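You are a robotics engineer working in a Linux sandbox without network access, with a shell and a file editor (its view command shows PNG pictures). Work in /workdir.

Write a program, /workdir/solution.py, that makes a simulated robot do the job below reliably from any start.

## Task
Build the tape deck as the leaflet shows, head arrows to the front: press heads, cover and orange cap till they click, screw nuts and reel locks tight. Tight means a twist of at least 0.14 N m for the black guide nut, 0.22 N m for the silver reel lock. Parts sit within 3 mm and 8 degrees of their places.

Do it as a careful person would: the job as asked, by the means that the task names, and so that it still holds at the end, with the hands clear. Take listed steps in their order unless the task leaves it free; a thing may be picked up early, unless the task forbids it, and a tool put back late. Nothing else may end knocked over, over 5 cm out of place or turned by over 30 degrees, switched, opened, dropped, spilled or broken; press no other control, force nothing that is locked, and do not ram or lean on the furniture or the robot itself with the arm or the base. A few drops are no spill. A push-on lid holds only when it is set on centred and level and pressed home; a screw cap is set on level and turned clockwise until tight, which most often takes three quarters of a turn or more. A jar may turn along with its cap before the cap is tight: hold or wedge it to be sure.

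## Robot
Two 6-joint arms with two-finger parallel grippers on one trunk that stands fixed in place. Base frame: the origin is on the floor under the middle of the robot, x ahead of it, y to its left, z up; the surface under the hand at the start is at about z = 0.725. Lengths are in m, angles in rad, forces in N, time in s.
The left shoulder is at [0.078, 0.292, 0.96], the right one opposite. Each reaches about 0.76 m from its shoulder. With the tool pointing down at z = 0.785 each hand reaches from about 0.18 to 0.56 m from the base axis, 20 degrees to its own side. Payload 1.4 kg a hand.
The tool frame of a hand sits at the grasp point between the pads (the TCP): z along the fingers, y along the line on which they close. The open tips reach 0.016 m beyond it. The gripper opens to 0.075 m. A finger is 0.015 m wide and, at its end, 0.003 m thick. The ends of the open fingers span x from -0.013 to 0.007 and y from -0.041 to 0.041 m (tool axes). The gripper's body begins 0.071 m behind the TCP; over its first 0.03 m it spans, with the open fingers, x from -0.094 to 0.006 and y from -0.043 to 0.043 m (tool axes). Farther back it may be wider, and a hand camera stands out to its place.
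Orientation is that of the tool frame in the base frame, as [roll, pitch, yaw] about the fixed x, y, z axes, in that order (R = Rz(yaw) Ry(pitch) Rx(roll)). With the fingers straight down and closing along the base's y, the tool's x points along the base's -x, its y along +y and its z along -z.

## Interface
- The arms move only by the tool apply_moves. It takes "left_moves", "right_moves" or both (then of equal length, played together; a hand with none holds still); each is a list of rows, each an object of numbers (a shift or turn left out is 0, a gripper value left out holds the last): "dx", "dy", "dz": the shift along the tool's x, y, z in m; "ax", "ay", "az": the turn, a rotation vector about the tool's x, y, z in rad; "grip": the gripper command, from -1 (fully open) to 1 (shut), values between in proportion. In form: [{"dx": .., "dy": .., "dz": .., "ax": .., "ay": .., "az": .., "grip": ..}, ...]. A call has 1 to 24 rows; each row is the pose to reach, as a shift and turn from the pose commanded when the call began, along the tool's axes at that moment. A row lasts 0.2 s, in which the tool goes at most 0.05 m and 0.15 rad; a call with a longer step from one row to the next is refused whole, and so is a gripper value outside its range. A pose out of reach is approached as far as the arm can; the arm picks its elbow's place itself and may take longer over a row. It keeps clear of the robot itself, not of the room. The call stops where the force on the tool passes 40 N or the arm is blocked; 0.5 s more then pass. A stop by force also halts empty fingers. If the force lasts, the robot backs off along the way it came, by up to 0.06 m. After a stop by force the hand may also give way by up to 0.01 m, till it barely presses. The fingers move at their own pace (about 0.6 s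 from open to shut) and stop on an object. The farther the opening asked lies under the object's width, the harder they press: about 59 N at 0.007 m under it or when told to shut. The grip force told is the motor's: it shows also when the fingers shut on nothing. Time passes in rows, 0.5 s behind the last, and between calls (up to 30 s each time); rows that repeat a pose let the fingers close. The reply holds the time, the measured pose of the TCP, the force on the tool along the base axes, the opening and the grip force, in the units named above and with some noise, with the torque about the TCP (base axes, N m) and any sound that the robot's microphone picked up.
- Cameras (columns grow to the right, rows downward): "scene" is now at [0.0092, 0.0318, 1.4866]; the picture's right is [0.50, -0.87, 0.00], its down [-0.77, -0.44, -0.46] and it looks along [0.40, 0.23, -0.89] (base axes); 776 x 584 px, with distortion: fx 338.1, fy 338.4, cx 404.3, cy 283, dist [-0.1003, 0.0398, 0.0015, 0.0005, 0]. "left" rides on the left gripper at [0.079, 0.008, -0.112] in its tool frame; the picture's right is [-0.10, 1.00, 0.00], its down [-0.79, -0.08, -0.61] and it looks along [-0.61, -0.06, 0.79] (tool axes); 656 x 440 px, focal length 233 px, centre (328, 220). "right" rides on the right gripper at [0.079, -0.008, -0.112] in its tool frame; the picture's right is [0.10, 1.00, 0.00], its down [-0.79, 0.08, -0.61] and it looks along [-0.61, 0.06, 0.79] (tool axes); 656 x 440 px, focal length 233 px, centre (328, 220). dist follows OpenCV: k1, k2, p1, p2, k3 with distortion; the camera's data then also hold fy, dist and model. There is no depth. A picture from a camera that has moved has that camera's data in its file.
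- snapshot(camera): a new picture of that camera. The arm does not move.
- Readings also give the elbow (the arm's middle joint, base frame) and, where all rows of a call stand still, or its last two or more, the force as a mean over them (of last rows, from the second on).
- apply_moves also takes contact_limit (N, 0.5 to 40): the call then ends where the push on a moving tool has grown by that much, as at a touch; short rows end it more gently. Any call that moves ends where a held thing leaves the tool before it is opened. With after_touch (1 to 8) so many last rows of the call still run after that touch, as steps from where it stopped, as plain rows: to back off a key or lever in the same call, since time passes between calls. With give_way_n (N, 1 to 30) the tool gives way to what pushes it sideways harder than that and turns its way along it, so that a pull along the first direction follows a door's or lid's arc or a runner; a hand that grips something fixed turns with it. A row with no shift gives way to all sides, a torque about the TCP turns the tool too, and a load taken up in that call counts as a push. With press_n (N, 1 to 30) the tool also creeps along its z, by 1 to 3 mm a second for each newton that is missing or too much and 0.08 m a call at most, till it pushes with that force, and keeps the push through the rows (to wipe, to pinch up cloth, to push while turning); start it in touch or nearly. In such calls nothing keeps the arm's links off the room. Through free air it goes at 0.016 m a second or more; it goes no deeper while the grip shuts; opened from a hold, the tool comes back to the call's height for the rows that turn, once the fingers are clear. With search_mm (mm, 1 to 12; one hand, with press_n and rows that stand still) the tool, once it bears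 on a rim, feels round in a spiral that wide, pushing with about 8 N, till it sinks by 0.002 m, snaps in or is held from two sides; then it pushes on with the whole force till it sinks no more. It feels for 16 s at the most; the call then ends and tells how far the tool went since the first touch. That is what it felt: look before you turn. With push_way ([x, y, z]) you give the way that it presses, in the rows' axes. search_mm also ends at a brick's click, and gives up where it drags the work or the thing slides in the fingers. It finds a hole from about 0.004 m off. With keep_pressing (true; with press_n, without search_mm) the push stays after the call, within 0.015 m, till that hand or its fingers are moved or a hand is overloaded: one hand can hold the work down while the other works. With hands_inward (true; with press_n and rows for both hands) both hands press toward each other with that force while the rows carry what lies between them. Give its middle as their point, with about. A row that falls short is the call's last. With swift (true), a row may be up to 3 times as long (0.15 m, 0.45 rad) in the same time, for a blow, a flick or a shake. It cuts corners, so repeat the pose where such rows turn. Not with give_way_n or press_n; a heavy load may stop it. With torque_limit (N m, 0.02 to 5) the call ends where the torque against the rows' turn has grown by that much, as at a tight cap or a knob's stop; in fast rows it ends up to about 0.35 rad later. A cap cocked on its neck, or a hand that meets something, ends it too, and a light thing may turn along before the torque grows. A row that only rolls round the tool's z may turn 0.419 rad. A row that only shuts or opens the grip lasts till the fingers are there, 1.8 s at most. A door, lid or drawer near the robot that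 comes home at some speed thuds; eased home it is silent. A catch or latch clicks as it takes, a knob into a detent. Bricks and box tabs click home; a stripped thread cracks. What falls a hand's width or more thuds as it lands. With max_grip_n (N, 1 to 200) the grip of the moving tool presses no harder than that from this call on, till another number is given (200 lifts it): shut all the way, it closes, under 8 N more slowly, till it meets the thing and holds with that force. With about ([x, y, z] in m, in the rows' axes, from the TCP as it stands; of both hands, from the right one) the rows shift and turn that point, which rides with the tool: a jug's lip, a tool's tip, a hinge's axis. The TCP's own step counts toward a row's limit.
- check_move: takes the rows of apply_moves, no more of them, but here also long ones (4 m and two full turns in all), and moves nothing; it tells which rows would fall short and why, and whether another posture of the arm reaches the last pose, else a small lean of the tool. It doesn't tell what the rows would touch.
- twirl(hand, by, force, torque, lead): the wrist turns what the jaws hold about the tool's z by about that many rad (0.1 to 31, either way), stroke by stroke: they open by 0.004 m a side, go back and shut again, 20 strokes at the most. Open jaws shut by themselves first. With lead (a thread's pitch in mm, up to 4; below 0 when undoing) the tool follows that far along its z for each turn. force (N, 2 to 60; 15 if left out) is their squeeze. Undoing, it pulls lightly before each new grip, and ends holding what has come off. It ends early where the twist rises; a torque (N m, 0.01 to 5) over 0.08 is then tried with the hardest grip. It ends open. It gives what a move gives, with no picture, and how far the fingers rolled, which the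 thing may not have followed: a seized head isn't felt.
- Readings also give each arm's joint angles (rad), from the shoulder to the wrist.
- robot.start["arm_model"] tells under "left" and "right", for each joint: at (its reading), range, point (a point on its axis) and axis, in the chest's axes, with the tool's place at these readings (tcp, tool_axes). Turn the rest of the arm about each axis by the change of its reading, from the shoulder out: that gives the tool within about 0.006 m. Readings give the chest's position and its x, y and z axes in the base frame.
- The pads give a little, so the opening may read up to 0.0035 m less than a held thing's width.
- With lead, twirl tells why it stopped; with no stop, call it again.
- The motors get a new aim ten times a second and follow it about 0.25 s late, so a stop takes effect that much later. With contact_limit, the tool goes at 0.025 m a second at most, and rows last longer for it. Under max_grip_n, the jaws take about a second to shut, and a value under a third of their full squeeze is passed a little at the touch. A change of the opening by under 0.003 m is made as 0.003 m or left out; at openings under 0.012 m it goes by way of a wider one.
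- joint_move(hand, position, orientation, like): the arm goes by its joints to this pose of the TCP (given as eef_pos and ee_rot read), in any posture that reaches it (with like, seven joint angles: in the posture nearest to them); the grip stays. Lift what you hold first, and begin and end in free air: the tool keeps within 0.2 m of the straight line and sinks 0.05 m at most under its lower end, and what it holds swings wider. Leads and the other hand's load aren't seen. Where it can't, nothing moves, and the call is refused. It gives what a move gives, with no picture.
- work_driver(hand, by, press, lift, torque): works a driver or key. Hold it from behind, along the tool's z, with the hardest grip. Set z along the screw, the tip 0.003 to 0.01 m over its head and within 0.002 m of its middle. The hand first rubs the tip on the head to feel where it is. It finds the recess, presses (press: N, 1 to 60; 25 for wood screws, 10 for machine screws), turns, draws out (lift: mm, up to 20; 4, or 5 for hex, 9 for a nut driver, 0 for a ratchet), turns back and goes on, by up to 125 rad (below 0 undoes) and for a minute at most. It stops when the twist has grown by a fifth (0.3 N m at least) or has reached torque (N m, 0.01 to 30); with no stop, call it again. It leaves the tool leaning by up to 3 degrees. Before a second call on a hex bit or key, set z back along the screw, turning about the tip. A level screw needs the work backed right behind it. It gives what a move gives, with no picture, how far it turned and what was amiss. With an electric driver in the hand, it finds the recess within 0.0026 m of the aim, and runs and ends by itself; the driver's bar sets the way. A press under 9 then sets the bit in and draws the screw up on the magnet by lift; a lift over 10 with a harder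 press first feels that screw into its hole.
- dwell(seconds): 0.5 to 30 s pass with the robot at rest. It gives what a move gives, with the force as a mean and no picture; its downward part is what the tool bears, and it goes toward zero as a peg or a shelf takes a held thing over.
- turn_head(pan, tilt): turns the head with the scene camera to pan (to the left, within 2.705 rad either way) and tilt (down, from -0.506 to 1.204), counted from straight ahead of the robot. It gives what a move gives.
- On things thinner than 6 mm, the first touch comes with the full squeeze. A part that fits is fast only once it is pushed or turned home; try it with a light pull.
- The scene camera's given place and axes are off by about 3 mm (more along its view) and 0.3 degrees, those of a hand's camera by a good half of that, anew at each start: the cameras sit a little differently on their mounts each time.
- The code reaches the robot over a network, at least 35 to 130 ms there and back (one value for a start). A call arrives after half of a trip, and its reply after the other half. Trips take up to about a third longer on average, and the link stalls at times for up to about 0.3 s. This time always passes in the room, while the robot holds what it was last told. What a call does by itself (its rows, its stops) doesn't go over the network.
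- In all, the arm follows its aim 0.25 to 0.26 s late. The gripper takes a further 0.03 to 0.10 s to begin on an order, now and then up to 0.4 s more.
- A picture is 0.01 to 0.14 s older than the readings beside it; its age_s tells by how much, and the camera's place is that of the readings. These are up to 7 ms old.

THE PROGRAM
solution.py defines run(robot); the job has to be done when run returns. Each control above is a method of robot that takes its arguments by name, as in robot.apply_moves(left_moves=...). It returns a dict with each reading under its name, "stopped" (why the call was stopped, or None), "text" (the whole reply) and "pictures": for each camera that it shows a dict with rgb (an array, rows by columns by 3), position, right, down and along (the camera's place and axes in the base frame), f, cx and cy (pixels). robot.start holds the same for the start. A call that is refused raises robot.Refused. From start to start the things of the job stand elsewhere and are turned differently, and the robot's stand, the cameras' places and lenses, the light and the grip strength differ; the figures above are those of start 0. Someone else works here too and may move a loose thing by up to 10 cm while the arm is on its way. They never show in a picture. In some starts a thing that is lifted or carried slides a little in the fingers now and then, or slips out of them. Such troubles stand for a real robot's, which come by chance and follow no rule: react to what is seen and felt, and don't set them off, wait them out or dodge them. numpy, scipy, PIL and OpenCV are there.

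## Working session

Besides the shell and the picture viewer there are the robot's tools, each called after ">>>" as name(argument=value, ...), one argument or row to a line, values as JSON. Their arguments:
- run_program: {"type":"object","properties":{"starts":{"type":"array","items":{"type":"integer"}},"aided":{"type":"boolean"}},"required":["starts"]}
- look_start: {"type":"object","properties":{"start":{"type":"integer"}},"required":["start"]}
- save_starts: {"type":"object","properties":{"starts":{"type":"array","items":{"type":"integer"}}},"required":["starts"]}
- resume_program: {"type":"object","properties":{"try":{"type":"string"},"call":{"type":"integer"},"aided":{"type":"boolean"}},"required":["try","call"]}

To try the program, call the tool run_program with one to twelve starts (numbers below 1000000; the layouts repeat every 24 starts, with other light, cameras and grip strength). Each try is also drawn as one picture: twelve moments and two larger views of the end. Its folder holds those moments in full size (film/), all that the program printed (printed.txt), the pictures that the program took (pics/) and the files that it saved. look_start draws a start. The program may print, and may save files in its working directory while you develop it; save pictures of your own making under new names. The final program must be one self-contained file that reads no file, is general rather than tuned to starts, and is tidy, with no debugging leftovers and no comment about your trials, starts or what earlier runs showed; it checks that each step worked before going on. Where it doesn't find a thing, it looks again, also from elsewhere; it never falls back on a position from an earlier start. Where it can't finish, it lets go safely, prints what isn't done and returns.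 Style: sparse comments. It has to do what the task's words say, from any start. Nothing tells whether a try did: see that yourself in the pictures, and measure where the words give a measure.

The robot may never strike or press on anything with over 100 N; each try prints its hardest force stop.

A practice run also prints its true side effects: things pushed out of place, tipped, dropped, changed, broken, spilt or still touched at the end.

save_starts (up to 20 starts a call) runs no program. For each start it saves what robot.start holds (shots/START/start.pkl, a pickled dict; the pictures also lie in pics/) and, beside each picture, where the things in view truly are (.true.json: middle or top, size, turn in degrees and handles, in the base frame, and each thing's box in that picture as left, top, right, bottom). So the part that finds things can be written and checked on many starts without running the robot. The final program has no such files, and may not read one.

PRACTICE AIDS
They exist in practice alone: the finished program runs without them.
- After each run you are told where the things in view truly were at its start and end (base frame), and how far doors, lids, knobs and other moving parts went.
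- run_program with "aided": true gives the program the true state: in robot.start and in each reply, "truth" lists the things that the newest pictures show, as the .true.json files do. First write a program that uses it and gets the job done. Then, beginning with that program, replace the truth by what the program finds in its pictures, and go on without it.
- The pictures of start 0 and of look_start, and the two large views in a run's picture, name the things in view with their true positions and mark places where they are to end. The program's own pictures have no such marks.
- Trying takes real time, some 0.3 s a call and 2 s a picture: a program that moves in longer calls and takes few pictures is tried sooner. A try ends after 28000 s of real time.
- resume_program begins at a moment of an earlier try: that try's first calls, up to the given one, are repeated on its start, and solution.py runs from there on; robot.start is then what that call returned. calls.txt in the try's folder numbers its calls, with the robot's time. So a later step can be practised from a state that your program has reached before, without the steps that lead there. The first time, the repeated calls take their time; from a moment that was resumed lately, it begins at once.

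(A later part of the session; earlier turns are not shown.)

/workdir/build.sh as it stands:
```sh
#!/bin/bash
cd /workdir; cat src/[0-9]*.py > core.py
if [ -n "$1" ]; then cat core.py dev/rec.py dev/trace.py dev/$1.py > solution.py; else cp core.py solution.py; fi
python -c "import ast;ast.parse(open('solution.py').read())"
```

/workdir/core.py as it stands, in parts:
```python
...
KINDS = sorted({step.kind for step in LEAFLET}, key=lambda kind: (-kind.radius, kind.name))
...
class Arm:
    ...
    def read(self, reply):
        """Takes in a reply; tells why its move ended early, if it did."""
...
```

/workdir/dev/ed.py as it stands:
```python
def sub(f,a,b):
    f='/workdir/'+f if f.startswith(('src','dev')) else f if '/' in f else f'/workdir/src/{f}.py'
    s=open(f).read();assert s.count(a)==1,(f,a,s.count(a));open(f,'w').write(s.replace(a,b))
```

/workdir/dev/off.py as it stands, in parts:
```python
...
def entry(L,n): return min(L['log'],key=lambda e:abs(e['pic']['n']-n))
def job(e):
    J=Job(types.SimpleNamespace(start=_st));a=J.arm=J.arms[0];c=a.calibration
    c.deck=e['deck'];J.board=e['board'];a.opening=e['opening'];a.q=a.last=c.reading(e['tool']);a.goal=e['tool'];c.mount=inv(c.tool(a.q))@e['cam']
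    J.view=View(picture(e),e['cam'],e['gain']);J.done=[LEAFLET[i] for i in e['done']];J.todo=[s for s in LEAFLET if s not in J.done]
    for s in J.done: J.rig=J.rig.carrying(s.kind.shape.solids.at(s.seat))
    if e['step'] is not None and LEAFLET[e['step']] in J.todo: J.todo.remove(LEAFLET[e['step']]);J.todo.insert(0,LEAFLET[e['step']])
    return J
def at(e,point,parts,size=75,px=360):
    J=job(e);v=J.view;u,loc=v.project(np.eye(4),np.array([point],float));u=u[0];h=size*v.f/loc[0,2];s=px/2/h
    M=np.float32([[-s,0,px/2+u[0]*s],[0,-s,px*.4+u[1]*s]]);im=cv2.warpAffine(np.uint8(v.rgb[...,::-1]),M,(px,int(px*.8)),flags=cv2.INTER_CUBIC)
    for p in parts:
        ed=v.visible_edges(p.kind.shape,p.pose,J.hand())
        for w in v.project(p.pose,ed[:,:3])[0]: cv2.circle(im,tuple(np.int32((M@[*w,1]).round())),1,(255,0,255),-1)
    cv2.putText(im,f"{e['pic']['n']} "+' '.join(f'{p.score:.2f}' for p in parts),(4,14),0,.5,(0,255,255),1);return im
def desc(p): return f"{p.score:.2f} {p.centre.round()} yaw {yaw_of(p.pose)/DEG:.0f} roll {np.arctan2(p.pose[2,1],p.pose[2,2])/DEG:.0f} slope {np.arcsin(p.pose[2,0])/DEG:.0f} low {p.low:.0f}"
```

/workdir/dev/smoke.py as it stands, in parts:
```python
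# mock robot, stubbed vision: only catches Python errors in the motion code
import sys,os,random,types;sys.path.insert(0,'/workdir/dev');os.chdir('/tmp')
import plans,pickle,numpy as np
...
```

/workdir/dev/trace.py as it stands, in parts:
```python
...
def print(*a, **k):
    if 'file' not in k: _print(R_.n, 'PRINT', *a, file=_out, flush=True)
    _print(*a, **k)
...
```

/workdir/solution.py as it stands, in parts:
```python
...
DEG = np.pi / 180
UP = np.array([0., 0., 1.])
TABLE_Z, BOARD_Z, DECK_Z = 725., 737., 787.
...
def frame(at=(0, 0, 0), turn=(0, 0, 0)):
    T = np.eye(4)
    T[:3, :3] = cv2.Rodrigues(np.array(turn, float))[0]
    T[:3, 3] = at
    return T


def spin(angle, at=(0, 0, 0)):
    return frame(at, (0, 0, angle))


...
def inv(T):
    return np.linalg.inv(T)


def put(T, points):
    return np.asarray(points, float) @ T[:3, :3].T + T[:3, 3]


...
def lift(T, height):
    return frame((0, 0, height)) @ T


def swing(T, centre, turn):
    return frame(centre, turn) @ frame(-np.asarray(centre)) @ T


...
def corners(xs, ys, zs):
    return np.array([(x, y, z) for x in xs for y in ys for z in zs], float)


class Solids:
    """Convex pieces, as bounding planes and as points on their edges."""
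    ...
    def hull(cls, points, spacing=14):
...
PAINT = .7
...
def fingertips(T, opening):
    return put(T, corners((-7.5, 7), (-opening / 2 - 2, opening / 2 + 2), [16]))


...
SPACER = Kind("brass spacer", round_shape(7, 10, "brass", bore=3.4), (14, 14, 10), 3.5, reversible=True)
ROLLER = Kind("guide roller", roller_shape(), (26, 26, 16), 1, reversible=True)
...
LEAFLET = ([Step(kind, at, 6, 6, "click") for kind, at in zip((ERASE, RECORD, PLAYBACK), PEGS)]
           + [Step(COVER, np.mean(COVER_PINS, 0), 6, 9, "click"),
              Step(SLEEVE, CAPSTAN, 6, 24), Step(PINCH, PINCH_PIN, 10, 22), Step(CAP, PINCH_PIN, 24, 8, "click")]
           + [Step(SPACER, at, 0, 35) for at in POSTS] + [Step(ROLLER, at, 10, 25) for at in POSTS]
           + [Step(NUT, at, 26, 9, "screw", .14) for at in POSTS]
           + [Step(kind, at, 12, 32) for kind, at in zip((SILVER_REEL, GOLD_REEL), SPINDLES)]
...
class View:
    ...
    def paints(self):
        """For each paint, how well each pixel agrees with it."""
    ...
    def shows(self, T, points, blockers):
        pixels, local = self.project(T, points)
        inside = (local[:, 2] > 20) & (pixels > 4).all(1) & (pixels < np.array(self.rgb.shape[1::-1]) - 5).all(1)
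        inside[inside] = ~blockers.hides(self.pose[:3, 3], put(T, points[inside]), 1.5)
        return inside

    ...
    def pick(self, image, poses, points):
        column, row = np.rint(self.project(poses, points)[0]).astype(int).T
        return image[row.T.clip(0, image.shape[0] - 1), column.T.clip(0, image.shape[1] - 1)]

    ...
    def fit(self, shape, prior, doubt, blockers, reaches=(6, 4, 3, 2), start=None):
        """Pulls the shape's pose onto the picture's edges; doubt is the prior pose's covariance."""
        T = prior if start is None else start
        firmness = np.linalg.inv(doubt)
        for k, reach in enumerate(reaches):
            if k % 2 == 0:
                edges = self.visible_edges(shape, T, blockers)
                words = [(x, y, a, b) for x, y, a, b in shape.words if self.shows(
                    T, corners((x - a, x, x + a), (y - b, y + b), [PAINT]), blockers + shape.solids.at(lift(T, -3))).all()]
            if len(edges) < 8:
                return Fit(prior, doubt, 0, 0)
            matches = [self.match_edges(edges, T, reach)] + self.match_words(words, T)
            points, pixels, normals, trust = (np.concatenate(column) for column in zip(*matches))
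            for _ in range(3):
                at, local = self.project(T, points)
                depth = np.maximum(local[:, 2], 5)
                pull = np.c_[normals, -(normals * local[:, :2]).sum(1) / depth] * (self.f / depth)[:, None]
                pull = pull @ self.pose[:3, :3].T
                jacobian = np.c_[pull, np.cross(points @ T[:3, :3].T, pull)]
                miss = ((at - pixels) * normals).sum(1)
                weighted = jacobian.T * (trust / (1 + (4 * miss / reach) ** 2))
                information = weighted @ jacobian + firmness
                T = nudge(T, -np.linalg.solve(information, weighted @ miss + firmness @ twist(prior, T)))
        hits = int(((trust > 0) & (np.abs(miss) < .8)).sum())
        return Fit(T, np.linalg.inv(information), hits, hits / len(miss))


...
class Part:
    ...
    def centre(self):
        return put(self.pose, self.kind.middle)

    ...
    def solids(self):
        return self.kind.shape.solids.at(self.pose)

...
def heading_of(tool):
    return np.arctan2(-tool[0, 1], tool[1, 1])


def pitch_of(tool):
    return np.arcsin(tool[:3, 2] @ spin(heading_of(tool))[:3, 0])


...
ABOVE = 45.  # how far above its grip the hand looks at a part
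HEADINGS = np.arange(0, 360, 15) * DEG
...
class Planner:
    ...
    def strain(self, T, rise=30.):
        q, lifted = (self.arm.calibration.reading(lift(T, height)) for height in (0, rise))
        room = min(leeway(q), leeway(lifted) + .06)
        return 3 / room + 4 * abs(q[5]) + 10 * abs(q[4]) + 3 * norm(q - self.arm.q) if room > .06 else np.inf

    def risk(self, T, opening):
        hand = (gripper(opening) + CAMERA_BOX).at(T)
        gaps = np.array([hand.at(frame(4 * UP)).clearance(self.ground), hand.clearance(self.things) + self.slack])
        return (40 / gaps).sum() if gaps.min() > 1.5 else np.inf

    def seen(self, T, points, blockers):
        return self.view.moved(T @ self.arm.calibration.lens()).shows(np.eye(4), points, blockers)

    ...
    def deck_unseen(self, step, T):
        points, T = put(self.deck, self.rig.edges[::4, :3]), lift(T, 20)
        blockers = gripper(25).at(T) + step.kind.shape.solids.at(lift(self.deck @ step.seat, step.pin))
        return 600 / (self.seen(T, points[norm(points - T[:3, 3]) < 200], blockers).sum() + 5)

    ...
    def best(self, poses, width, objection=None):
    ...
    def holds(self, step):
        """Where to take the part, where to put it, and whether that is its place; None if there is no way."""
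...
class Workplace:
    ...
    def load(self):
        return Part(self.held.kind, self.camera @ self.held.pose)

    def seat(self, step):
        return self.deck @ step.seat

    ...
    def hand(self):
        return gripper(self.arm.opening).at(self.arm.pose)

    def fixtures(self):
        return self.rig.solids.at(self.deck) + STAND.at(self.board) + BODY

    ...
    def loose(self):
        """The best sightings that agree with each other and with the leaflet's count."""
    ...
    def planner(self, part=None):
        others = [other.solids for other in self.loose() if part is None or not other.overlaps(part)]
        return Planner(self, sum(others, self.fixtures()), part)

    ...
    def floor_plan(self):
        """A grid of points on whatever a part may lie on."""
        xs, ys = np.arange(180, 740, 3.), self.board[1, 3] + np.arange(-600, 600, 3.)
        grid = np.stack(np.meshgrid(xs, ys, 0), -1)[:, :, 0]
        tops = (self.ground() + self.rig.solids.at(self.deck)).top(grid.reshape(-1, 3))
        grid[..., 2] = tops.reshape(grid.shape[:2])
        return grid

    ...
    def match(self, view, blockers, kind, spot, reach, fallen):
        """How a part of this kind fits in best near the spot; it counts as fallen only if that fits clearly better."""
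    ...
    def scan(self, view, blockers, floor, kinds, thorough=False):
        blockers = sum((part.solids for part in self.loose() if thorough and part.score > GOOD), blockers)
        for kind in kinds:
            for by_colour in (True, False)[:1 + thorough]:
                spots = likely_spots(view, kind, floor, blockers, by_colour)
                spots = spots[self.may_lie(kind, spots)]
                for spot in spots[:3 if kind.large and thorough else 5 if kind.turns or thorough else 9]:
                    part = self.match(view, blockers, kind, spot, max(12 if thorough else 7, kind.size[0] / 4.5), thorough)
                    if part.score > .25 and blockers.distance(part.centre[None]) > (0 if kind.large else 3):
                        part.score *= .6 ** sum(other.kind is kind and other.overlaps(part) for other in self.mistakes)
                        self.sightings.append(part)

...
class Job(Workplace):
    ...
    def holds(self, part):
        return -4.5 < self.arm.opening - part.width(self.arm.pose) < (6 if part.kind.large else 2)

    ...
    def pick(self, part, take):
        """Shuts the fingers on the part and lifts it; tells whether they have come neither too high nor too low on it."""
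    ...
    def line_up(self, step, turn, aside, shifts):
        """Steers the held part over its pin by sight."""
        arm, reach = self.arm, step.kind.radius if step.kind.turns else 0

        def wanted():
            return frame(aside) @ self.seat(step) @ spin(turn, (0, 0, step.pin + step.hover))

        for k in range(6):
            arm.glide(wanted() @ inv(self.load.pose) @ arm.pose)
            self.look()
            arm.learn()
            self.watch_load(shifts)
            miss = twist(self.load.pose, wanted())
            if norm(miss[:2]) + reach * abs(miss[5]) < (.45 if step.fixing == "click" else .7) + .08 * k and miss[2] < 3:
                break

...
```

```bash
cd /workdir; cp core.py /tmp/before.py; awk 'length>120{print FILENAME":"FNR":"$0}' src/*.py; python - <<'E'
import ast,re,collections
s=open('/workdir/solution.py').read();t=ast.parse(s)
defs=set()
for n in ast.walk(t):
    if isinstance(n,(ast.FunctionDef,ast.ClassDef)): defs.add(n.name)
    if isinstance(n,ast.Name) and isinstance(n.ctx,ast.Store): defs.add(n.id)
    if isinstance(n,ast.Attribute) and isinstance(n.ctx,ast.Store): defs.add(n.attr)
    if isinstance(n,ast.arg): defs.add(n.arg)
    if isinstance(n,ast.alias): defs.add((n.asname or n.name))
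used={n.id for n in ast.walk(t) if isinstance(n,ast.Name) and isinstance(n.ctx,ast.Load)}|{n.attr for n in ast.walk(t) if isinstance(n,ast.Attribute) and isinstance(n.ctx,ast.Load)}
print('unused',sorted(defs-used))
for f in ast.walk(t):
    if isinstance(f,ast.FunctionDef):
        st={n.id for n in ast.walk(f) if isinstance(n,ast.Name) and isinstance(n.ctx,ast.Store)}|{a.arg for a in f.args.args}
        ld={n.id for n in ast.walk(f) if isinstance(n,ast.Name) and isinstance(n.ctx,ast.Load)}
        if st-ld-{'_','self','cls'}: print(f.name,st-ld-{'_','self'})
E
grep -n -B1 -A2 "^$" solution.py | grep -c XXXX; python - <<'E'
import re
s=open('/workdir/solution.py').read()
print([s[:m.start()].count('\n') for m in re.finditer(r'\n\n\n\n',s)], len(s), s.count('\n'))
E
```

```text
src/20_models.py:153:BODY = Solids.hull(corners((0, 170), (-470, 470), (600, 870))) + Solids.hull(corners((0, 125), (-470, 470), (870, 1100)))
src/20_models.py:310:        self.hover = 17. if kind is COVER else 6.  # how far over its pin it is lined up; the cover has to clear the heads
src/30_vision.py:59:        local = np.asarray(points, float) @ A[..., :3, :3].swapaxes(-1, -2) + (A[:, None, :3, 3] if A.ndim > 2 else A[:3, 3])
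src/30_vision.py:153:                    T, corners((x - a, x, x + a), (y - b, y + b), [PAINT]), blockers + shape.solids.at(lift(T, -3))).all()]
src/35_search.py:135:    """The share of bare ground just outside the part's outline; where a known thing shows there, that counts by half."""
src/35_search.py:141:    return np.where(view.shows(np.eye(4), beyond, blockers), view.pick(view.paints["ground"], np.eye(4), rim), .5).mean()
src/35_search.py:159:    """The match near a guess for a part that rests so much higher than the guess, and is turned by up to play degrees."""
src/35_search.py:189:    return np.stack(np.meshgrid(np.arange(190, 800, step), np.arange(-800, 800, step), height), -1)[:, :, 0].astype(float)
src/40_arm.py:264:        """Comes down to the pose with a run-up, so that each joint lags as it did before and as it will further down."""
src/45_plan.py:72:        """From where to look at the part before taking it with the tool at T, if that is known; None if out of reach."""
src/45_plan.py:90:        turned = [swing(T, put(self.deck, step.seat[:3, 3]), -turn * UP) for turn in (.5, 1, 1.5) if step.fixing == "screw"]
src/45_plan.py:91:        return self.deck_unseen(step, T) + 25 * sum(self.strain(A, 0) + self.risk(A, step.kind.size[0]) > 80 for A in turned)
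src/45_plan.py:114:        grips = [(abs(pitch) / DEG + sides[side] + shifts[shift], spin(side * DEG) @ frame(shift) @ grasp_axis(kind.tips, 0, pitch))
src/45_plan.py:156:        """Poses for the cover on the table, turned like this (in degrees), from which one of the onward grips takes it."""
src/45_plan.py:219:        poses = [frame(seat[:3, 3]) @ grasp_axis(step.kind.tips + height, heading, pitch) for height in (ABOVE, 2 * ABOVE)
src/45_plan.py:221:        return self.best(poses, step.kind.size[:2].min(), lambda T: self.deck_unseen(step, T) + .2 * (T[2, 3] - seat[2, 3])
src/50_look.py:163:        """Sinks after a glide until the fingertips rest on a surface of this height; gives the correction that makes."""
src/50_look.py:225:                    part = self.match(view, blockers, kind, spot, max(12 if thorough else 7, kind.size[0] / 4.5), thorough)
src/50_look.py:266:        spots = [spot + ray * (level - spot[2]) / ray[2] for level in (TABLE_Z, BOARD_Z) if 5 < abs(level - spot[2]) < 20]
src/50_look.py:268:        found = max((self.match(view, blockers, part.kind, spot, 12, True) for spot in spots), key=lambda guess: guess.score)
src/60_job.py:96:        """Shuts the fingers on the part and lifts it; tells whether they have come neither too high nor too low on it."""
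src/60_job.py:183:            if norm(miss[:2]) + reach * abs(miss[5]) < (.45 if step.fixing == "click" else .7) + .08 * k and miss[2] < 3:
src/60_job.py:312:        """Looks at the step's pin, and tells whether its part is there for good; one that sits amiss counts as loose."""
unused ['_', '__add__', 'run']
0
[135, 636] 102577 2161
```

```bash
cd /workdir; python - <<'E'
import sys;sys.path.insert(0,'/workdir/dev')
from ed import sub
sub('20_models','''BODY = Solids.hull(corners((0, 170), (-470, 470), (600, 870))) + Solids.hull(corners((0, 125), (-470, 470), (870, 1100)))''',
'''BODY = (Solids.hull(corners((0, 170), (-470, 470), (600, 870)))
        + Solids.hull(corners((0, 125), (-470, 470), (870, 1100))))''')
sub('20_models','''# how far over its pin it is lined up; the cover has to clear the heads''','''# how far over its pin it is lined up; the cover clears the heads''')
sub('30_vision','''        local = np.asarray(points, float) @ A[..., :3, :3].swapaxes(-1, -2) + (A[:, None, :3, 3] if A.ndim > 2 else A[:3, 3])
''','''        origin = A[:, None, :3, 3] if A.ndim > 2 else A[:3, 3]
        local = np.asarray(points, float) @ A[..., :3, :3].swapaxes(-1, -2) + origin
''')
sub('30_vision','''                words = [(x, y, a, b) for x, y, a, b in shape.words if self.shows(
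                    T, corners((x - a, x, x + a), (y - b, y + b), [PAINT]), blockers + shape.solids.at(lift(T, -3))).all()]
''','''                words = [(x, y, a, b) for x, y, a, b in shape.words
                         if self.shows(T, corners((x - a, x, x + a), (y - b, y + b), [PAINT]),
                                       blockers + shape.solids.at(lift(T, -3))).all()]
''')
sub('35_search','''where a known thing shows there, that counts by half."""''','''a known thing there counts by half."""''')
sub('35_search','''    return np.where(view.shows(np.eye(4), beyond, blockers), view.pick(view.paints["ground"], np.eye(4), rim), .5).mean()
''','''    bare = view.pick(view.paints["ground"], np.eye(4), rim)
    return np.where(view.shows(np.eye(4), beyond, blockers), bare, .5).mean()
''')
sub('35_search','''"""The match near a guess for a part that rests so much higher than the guess, and is turned by up to play degrees."""''','''"""The match near a guess, for a part that rests so much higher and is turned by up to play degrees."""''')
sub('35_search','''    return np.stack(np.meshgrid(np.arange(190, 800, step), np.arange(-800, 800, step), height), -1)[:, :, 0].astype(float)
''','''    xs, ys = np.arange(190, 800, step), np.arange(-800, 800, step)
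    return np.stack(np.meshgrid(xs, ys, height), -1)[:, :, 0].astype(float)
''')
sub('40_arm','''so that each joint lags as it did before and as it will further down."""''','''so that each joint lags as it did before and will further down."""''')
sub('45_plan','''"""From where to look at the part before taking it with the tool at T, if that is known; None if out of reach."""''','''"""From where to look at the part before taking it (with the tool at T, if known); None if out of reach."""''')
sub('45_plan','''        turned = [swing(T, put(self.deck, step.seat[:3, 3]), -turn * UP) for turn in (.5, 1, 1.5) if step.fixing == "screw"]
        return self.deck_unseen(step, T) + 25 * sum(self.strain(A, 0) + self.risk(A, step.kind.size[0]) > 80 for A in turned)
''','''        foot = put(self.deck, step.seat[:3, 3])
        turned = [swing(T, foot, -turn * UP) for turn in (.5, 1, 1.5) if step.fixing == "screw"]
        cramped = sum(self.strain(A, 0) + self.risk(A, step.kind.size[0]) > 80 for A in turned)
        return self.deck_unseen(step, T) + 25 * cramped
''')
sub('45_plan','''shifts[shift], spin(side * DEG) @ frame(shift)''','''shifts[shift],
                  spin(side * DEG) @ frame(shift)''')
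sub('45_plan','''turned like this (in degrees), from which one of the onward grips takes it."""''','''turned like this (in degrees), from which an onward grip takes it."""''')
sub('45_plan','''heading, pitch) for height in (ABOVE, 2 * ABOVE)
                 for heading in HEADINGS[::2]''','''heading, pitch)
                 for height in (ABOVE, 2 * ABOVE) for heading in HEADINGS[::2]''')
sub('45_plan','''        return self.best(poses, step.kind.size[:2].min(), lambda T: self.deck_unseen(step, T) + .2 * (T[2, 3] - seat[2, 3])
                         + 80 * (~self.seen(T, rim, self.things)).mean())
''','''
        def poor_view(T):
            hidden = (~self.seen(T, rim, self.things)).mean()
            return self.deck_unseen(step, T) + .2 * (T[2, 3] - seat[2, 3]) + 80 * hidden

        return self.best(poses, step.kind.size[:2].min(), poor_view)
''')
sub('50_look','''rest on a surface of this height; gives the correction that makes."""''','''rest at this height; gives the correction that makes."""''')
sub('50_look','''                for spot in spots[:3 if kind.large and thorough else 5 if kind.turns or thorough else 9]:
                    part = self.match(view, blockers, kind, spot, max(12 if thorough else 7, kind.size[0] / 4.5), thorough)
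''','''                reach = max(12 if thorough else 7, kind.size[0] / 4.5)
                for spot in spots[:3 if kind.large and thorough else 5 if kind.turns or thorough else 9]:
                    part = self.match(view, blockers, kind, spot, reach, thorough)
''')
sub('50_look','''/ ray[2] for level in (TABLE_Z, BOARD_Z) if 5''','''/ ray[2]
                 for level in (TABLE_Z, BOARD_Z) if 5''')
sub('50_look','''        found = max((self.match(view, blockers, part.kind, spot, 12, True) for spot in spots), key=lambda guess: guess.score)
''','''        matches = [self.match(view, blockers, part.kind, spot, 12, True) for spot in spots]
        found = max(matches, key=lambda guess: guess.score)
''')
sub('60_job','''tells whether they have come neither too high nor too low on it."""''','''tells whether they are neither too high nor too low on it."""''')
sub('60_job','''        arm, reach = self.arm, step.kind.radius if step.kind.turns else 0
''','''        arm, reach = self.arm, step.kind.radius if step.kind.turns else 0
        allowed = .45 if step.fixing == "click" else .7
''')
sub('60_job','''< (.45 if step.fixing == "click" else .7) + .08 * k''','''< allowed + .08 * k''')
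sub('60_job','''"""Looks at the step's pin, and tells whether its part is there for good; one that sits amiss counts as loose."""''','''"""Tells by a look whether the step's part is on its pin for good; one that sits amiss counts as loose."""''')
import glob
for f in sorted(glob.glob('src/*.py')):
    s=open(f).read().strip('\n')+'\n'
    open(f,'w').write(s if '10_' in f else '\n\n'+s)
E
./build.sh; awk 'length>120{print FILENAME":"FNR}' src/*.py; python - <<'E'
import re
s=open('/workdir/solution.py').read()
print([s[:m.start()].count('\n') for m in re.finditer(r'\n\n\n\n',s)], len(s), s.count('\n'))
E
cat > /tmp/t.py <<'E'
import sys;sys.path.insert(0,'/workdir/dev')
from off import *
L=load('025_start112')
for n in (261,353,412):
    e=entry(L,n);J=job(e);b=J.hand()+J.fixtures();p=J.match(J.view,b,ROLLER,np.array([363,-128,725.]),12,True);J.sightings=[p]
    pl=J.planner(p);take,place,d=pl.holds(LEAFLET[10]);print(desc(p),d,'heading',round(heading_of(take.pose)/DEG),'pitch',round(pitch_of(take.pose)/DEG),take.opening,round(take.cost),'tips',put(inv(J.board),fingertips(take.pose,take.opening)).round()[:,[0,2]].tolist(),pl.slack)
L=load('025_start113')
for n in (214,216,224,240,243):
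    e=entry(L,n);J=job(e);b=J.hand()+J.fixtures();J.scan(J.view,b,J.floor_plan(),[SPACER],True);print(n,[(p.centre[:2].round().tolist(),round(float(p.score),2)) for p in J.sightings])
E
python /tmp/t.py; python dev/smoke.py 3 | tail -2
```

```text
[] 102814 2178
0.79 [ 361. -131.  733.] yaw 0 roll -0 slope 0 low 725 True heading -165 pitch 0 44.00000000000002 42 tips [[-173.0, -11.0], [-161.0, -11.0], [-159.0, -11.0], [-147.0, -11.0]] 0
0.87 [ 366. -121.  733.] yaw -0 roll -0 slope -0 low 725 True heading 0 pitch 15 43.999999999999986 46 tips [[-146.0, -7.0], [-146.0, -7.0], [-160.0, -11.0], [-160.0, -11.0]] 0
0.82 [ 364. -131.  733.] yaw 0 roll -0 slope 0 low 725 True heading -165 pitch 0 38.000000000000014 48 tips [[-170.0, -11.0], [-159.0, -11.0], [-156.0, -11.0], [-145.0, -11.0]] 0
214 [([366.0, 97.0], 0.25)]
216 [([540.0, 26.0], 0.35), ([531.0, 26.0], 0.38), ([364.0, 95.0], 0.33)]
224 []
240 []
243 [([272.0, -99.0], 0.74), ([549.0, 44.0], 0.25), ([272.0, -99.0], 0.74)]
silver reel lock: it has slipped in the fingers
The deck is built.
```

```bash
cd /workdir; cat > /tmp/t.py <<'E'
import sys;sys.path.insert(0,'/workdir/dev')
from off import *
import core
o=core.sameness;R=[]
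def sm(view,part,board,blockers):
    s=o(view,part,board,blockers);R.append((s,part.score,part.kind.name,put(inv(board),part.centre)[:2].round().tolist()));return s
core.sameness=sm
for n in sys.argv[1:]:
    L=load('025_start'+n);R.clear()
    for e in [e for e in L['log'] if e['tag']=='survey' and e['step'] is None][:5]:
        J=job(e);J.scan(J.view,J.hand()+J.fixtures(),J.floor_plan(),KINDS)
    print(n,len(R),[(f'{r[0]:.2f} {r[1]:.2f}',*r[2:]) for r in R if r[0]>.125 and r[1]>.33])
E
export OMP_NUM_THREADS=1; (python /tmp/t.py 112 114 115 116 117 118 & python /tmp/t.py 119 120 121 122 123; wait)
```

```text
119 76 [('0.25 0.38', 'capstan sleeve', [172.0, 130.0]), ('0.20 0.35', 'black guide nut', [-60.0, -328.0])]
120 46 [('0.15 0.33', 'capstan sleeve', [-24.0, -230.0])]
121 40 []
122 38 []
123 62 []
112 44 []
114 40 [('0.56 0.34', 'black guide nut', [-16.0, -269.0]), ('0.14 0.38', 'capstan sleeve', [-14.0, 261.0])]
115 46 []
116 42 []
117 64 []
118 62 []
```

```bash
cd /workdir; ./build.sh; cmp core.py solution.py && grep -c "open(\|pickle\|truth" solution.py; rm -rf /tmp/src_026; cp -r src /tmp/src_026; cp solution.py /tmp/solution_026.py; grep -n "#" solution.py | grep -v "^[0-9]*:# ---" | cut -c1-170
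```

```text
0
141:# How the colour changes across an edge, from its outer to its inner side.
148:# Hues as log(red / green) and log(green / blue), in light under which the deck's top has the colour SLATE.
152:MIRRORS = {"grey": 1, "steel": 1, "brass": 1, "ground": -1}  # metal shows its own hue only where it mirrors the sky
234:# Places on the deck: x to the right and y to the back as seen from its front, z up from its top.
274:    # lettering: its centre of brightness and half size
291:TRAY = Solids.hull(corners((-141, 250), (-610, -358), (-40, 0)))  # like the leaflet's stand, in the board's frame
407:        self.widths = np.array(widths or size)  # what it measures along each axis where the fingers take it
409:        self.tips = tips  # how far above the foot the fingertips stay
410:        self.turns = turns  # the turns about its axis that leave it the same; all if None
447:        self.hover = 17. if kind is COVER else 6.  # how far over its pin it is lined up; the cover clears the heads
880:FRICTION = np.array([.2, .45, .6, .45, .3, .2]) * DEG  # how far a joint lags before it slides
881:FLEX = np.array([.1, .17, .08, .09, .09, .09])  # give beyond the motor, for each unit of lag under load
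1044:        self.adrift = False  # a stop leaves the robot's own aim known only roughly
1224:CRUISE = 880.  # the TCP's height on its way
1225:ABOVE = 45.  # how far above its grip the hand looks at a part
1228:SLACKS = 0, 3, 6  # by how much the hand may come nearer to things if there is no other way
1363:        leans = {0, 3.3 * self.slack * DEG, -3.3 * self.slack * DEG}  # the squeeze turns it by so much
1473:GOOD, SURE = .45, .7  # the scores from which a part counts as recognised, and as past doubt
1484:        self.rig = DECK  # with the parts that are done
1486:        self.failed = []  # poses of the tool at which it has not got hold of a part
1487:        self.held = None  # the part in the fingers, in the camera's frame
1488:        self.taken = None  # its pose when that was last known well
1489:        self.lost = {}  # where parts of a kind have left the fingers
1746:            found = Part(part.kind, swing(found.pose, found.centre, np.pi * UP), found.score)  # its ends do not show
1778:ATTEMPTS, SEARCHES = 9, 6  # for each step
1780:PRESENT = .27  # the score from which a part counts as seen on its pin
1781:SPARE_TORQUE = .2  # the joints' friction shows in the torque reading, so that has to pass the leaflet's by this much
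1787:        self.felt = None  # the step whose part has been felt to go on
1862:            if -miss[2] > max(6, short - 1.5):  # something holds the hand up, which is not to be leant on
1898:        arm.go()  # a hand that springs back as it lets go may be reported as stopped
2176:        except Exception as trouble:  # whatever has gone wrong, the hand is still to let go and get clear
```

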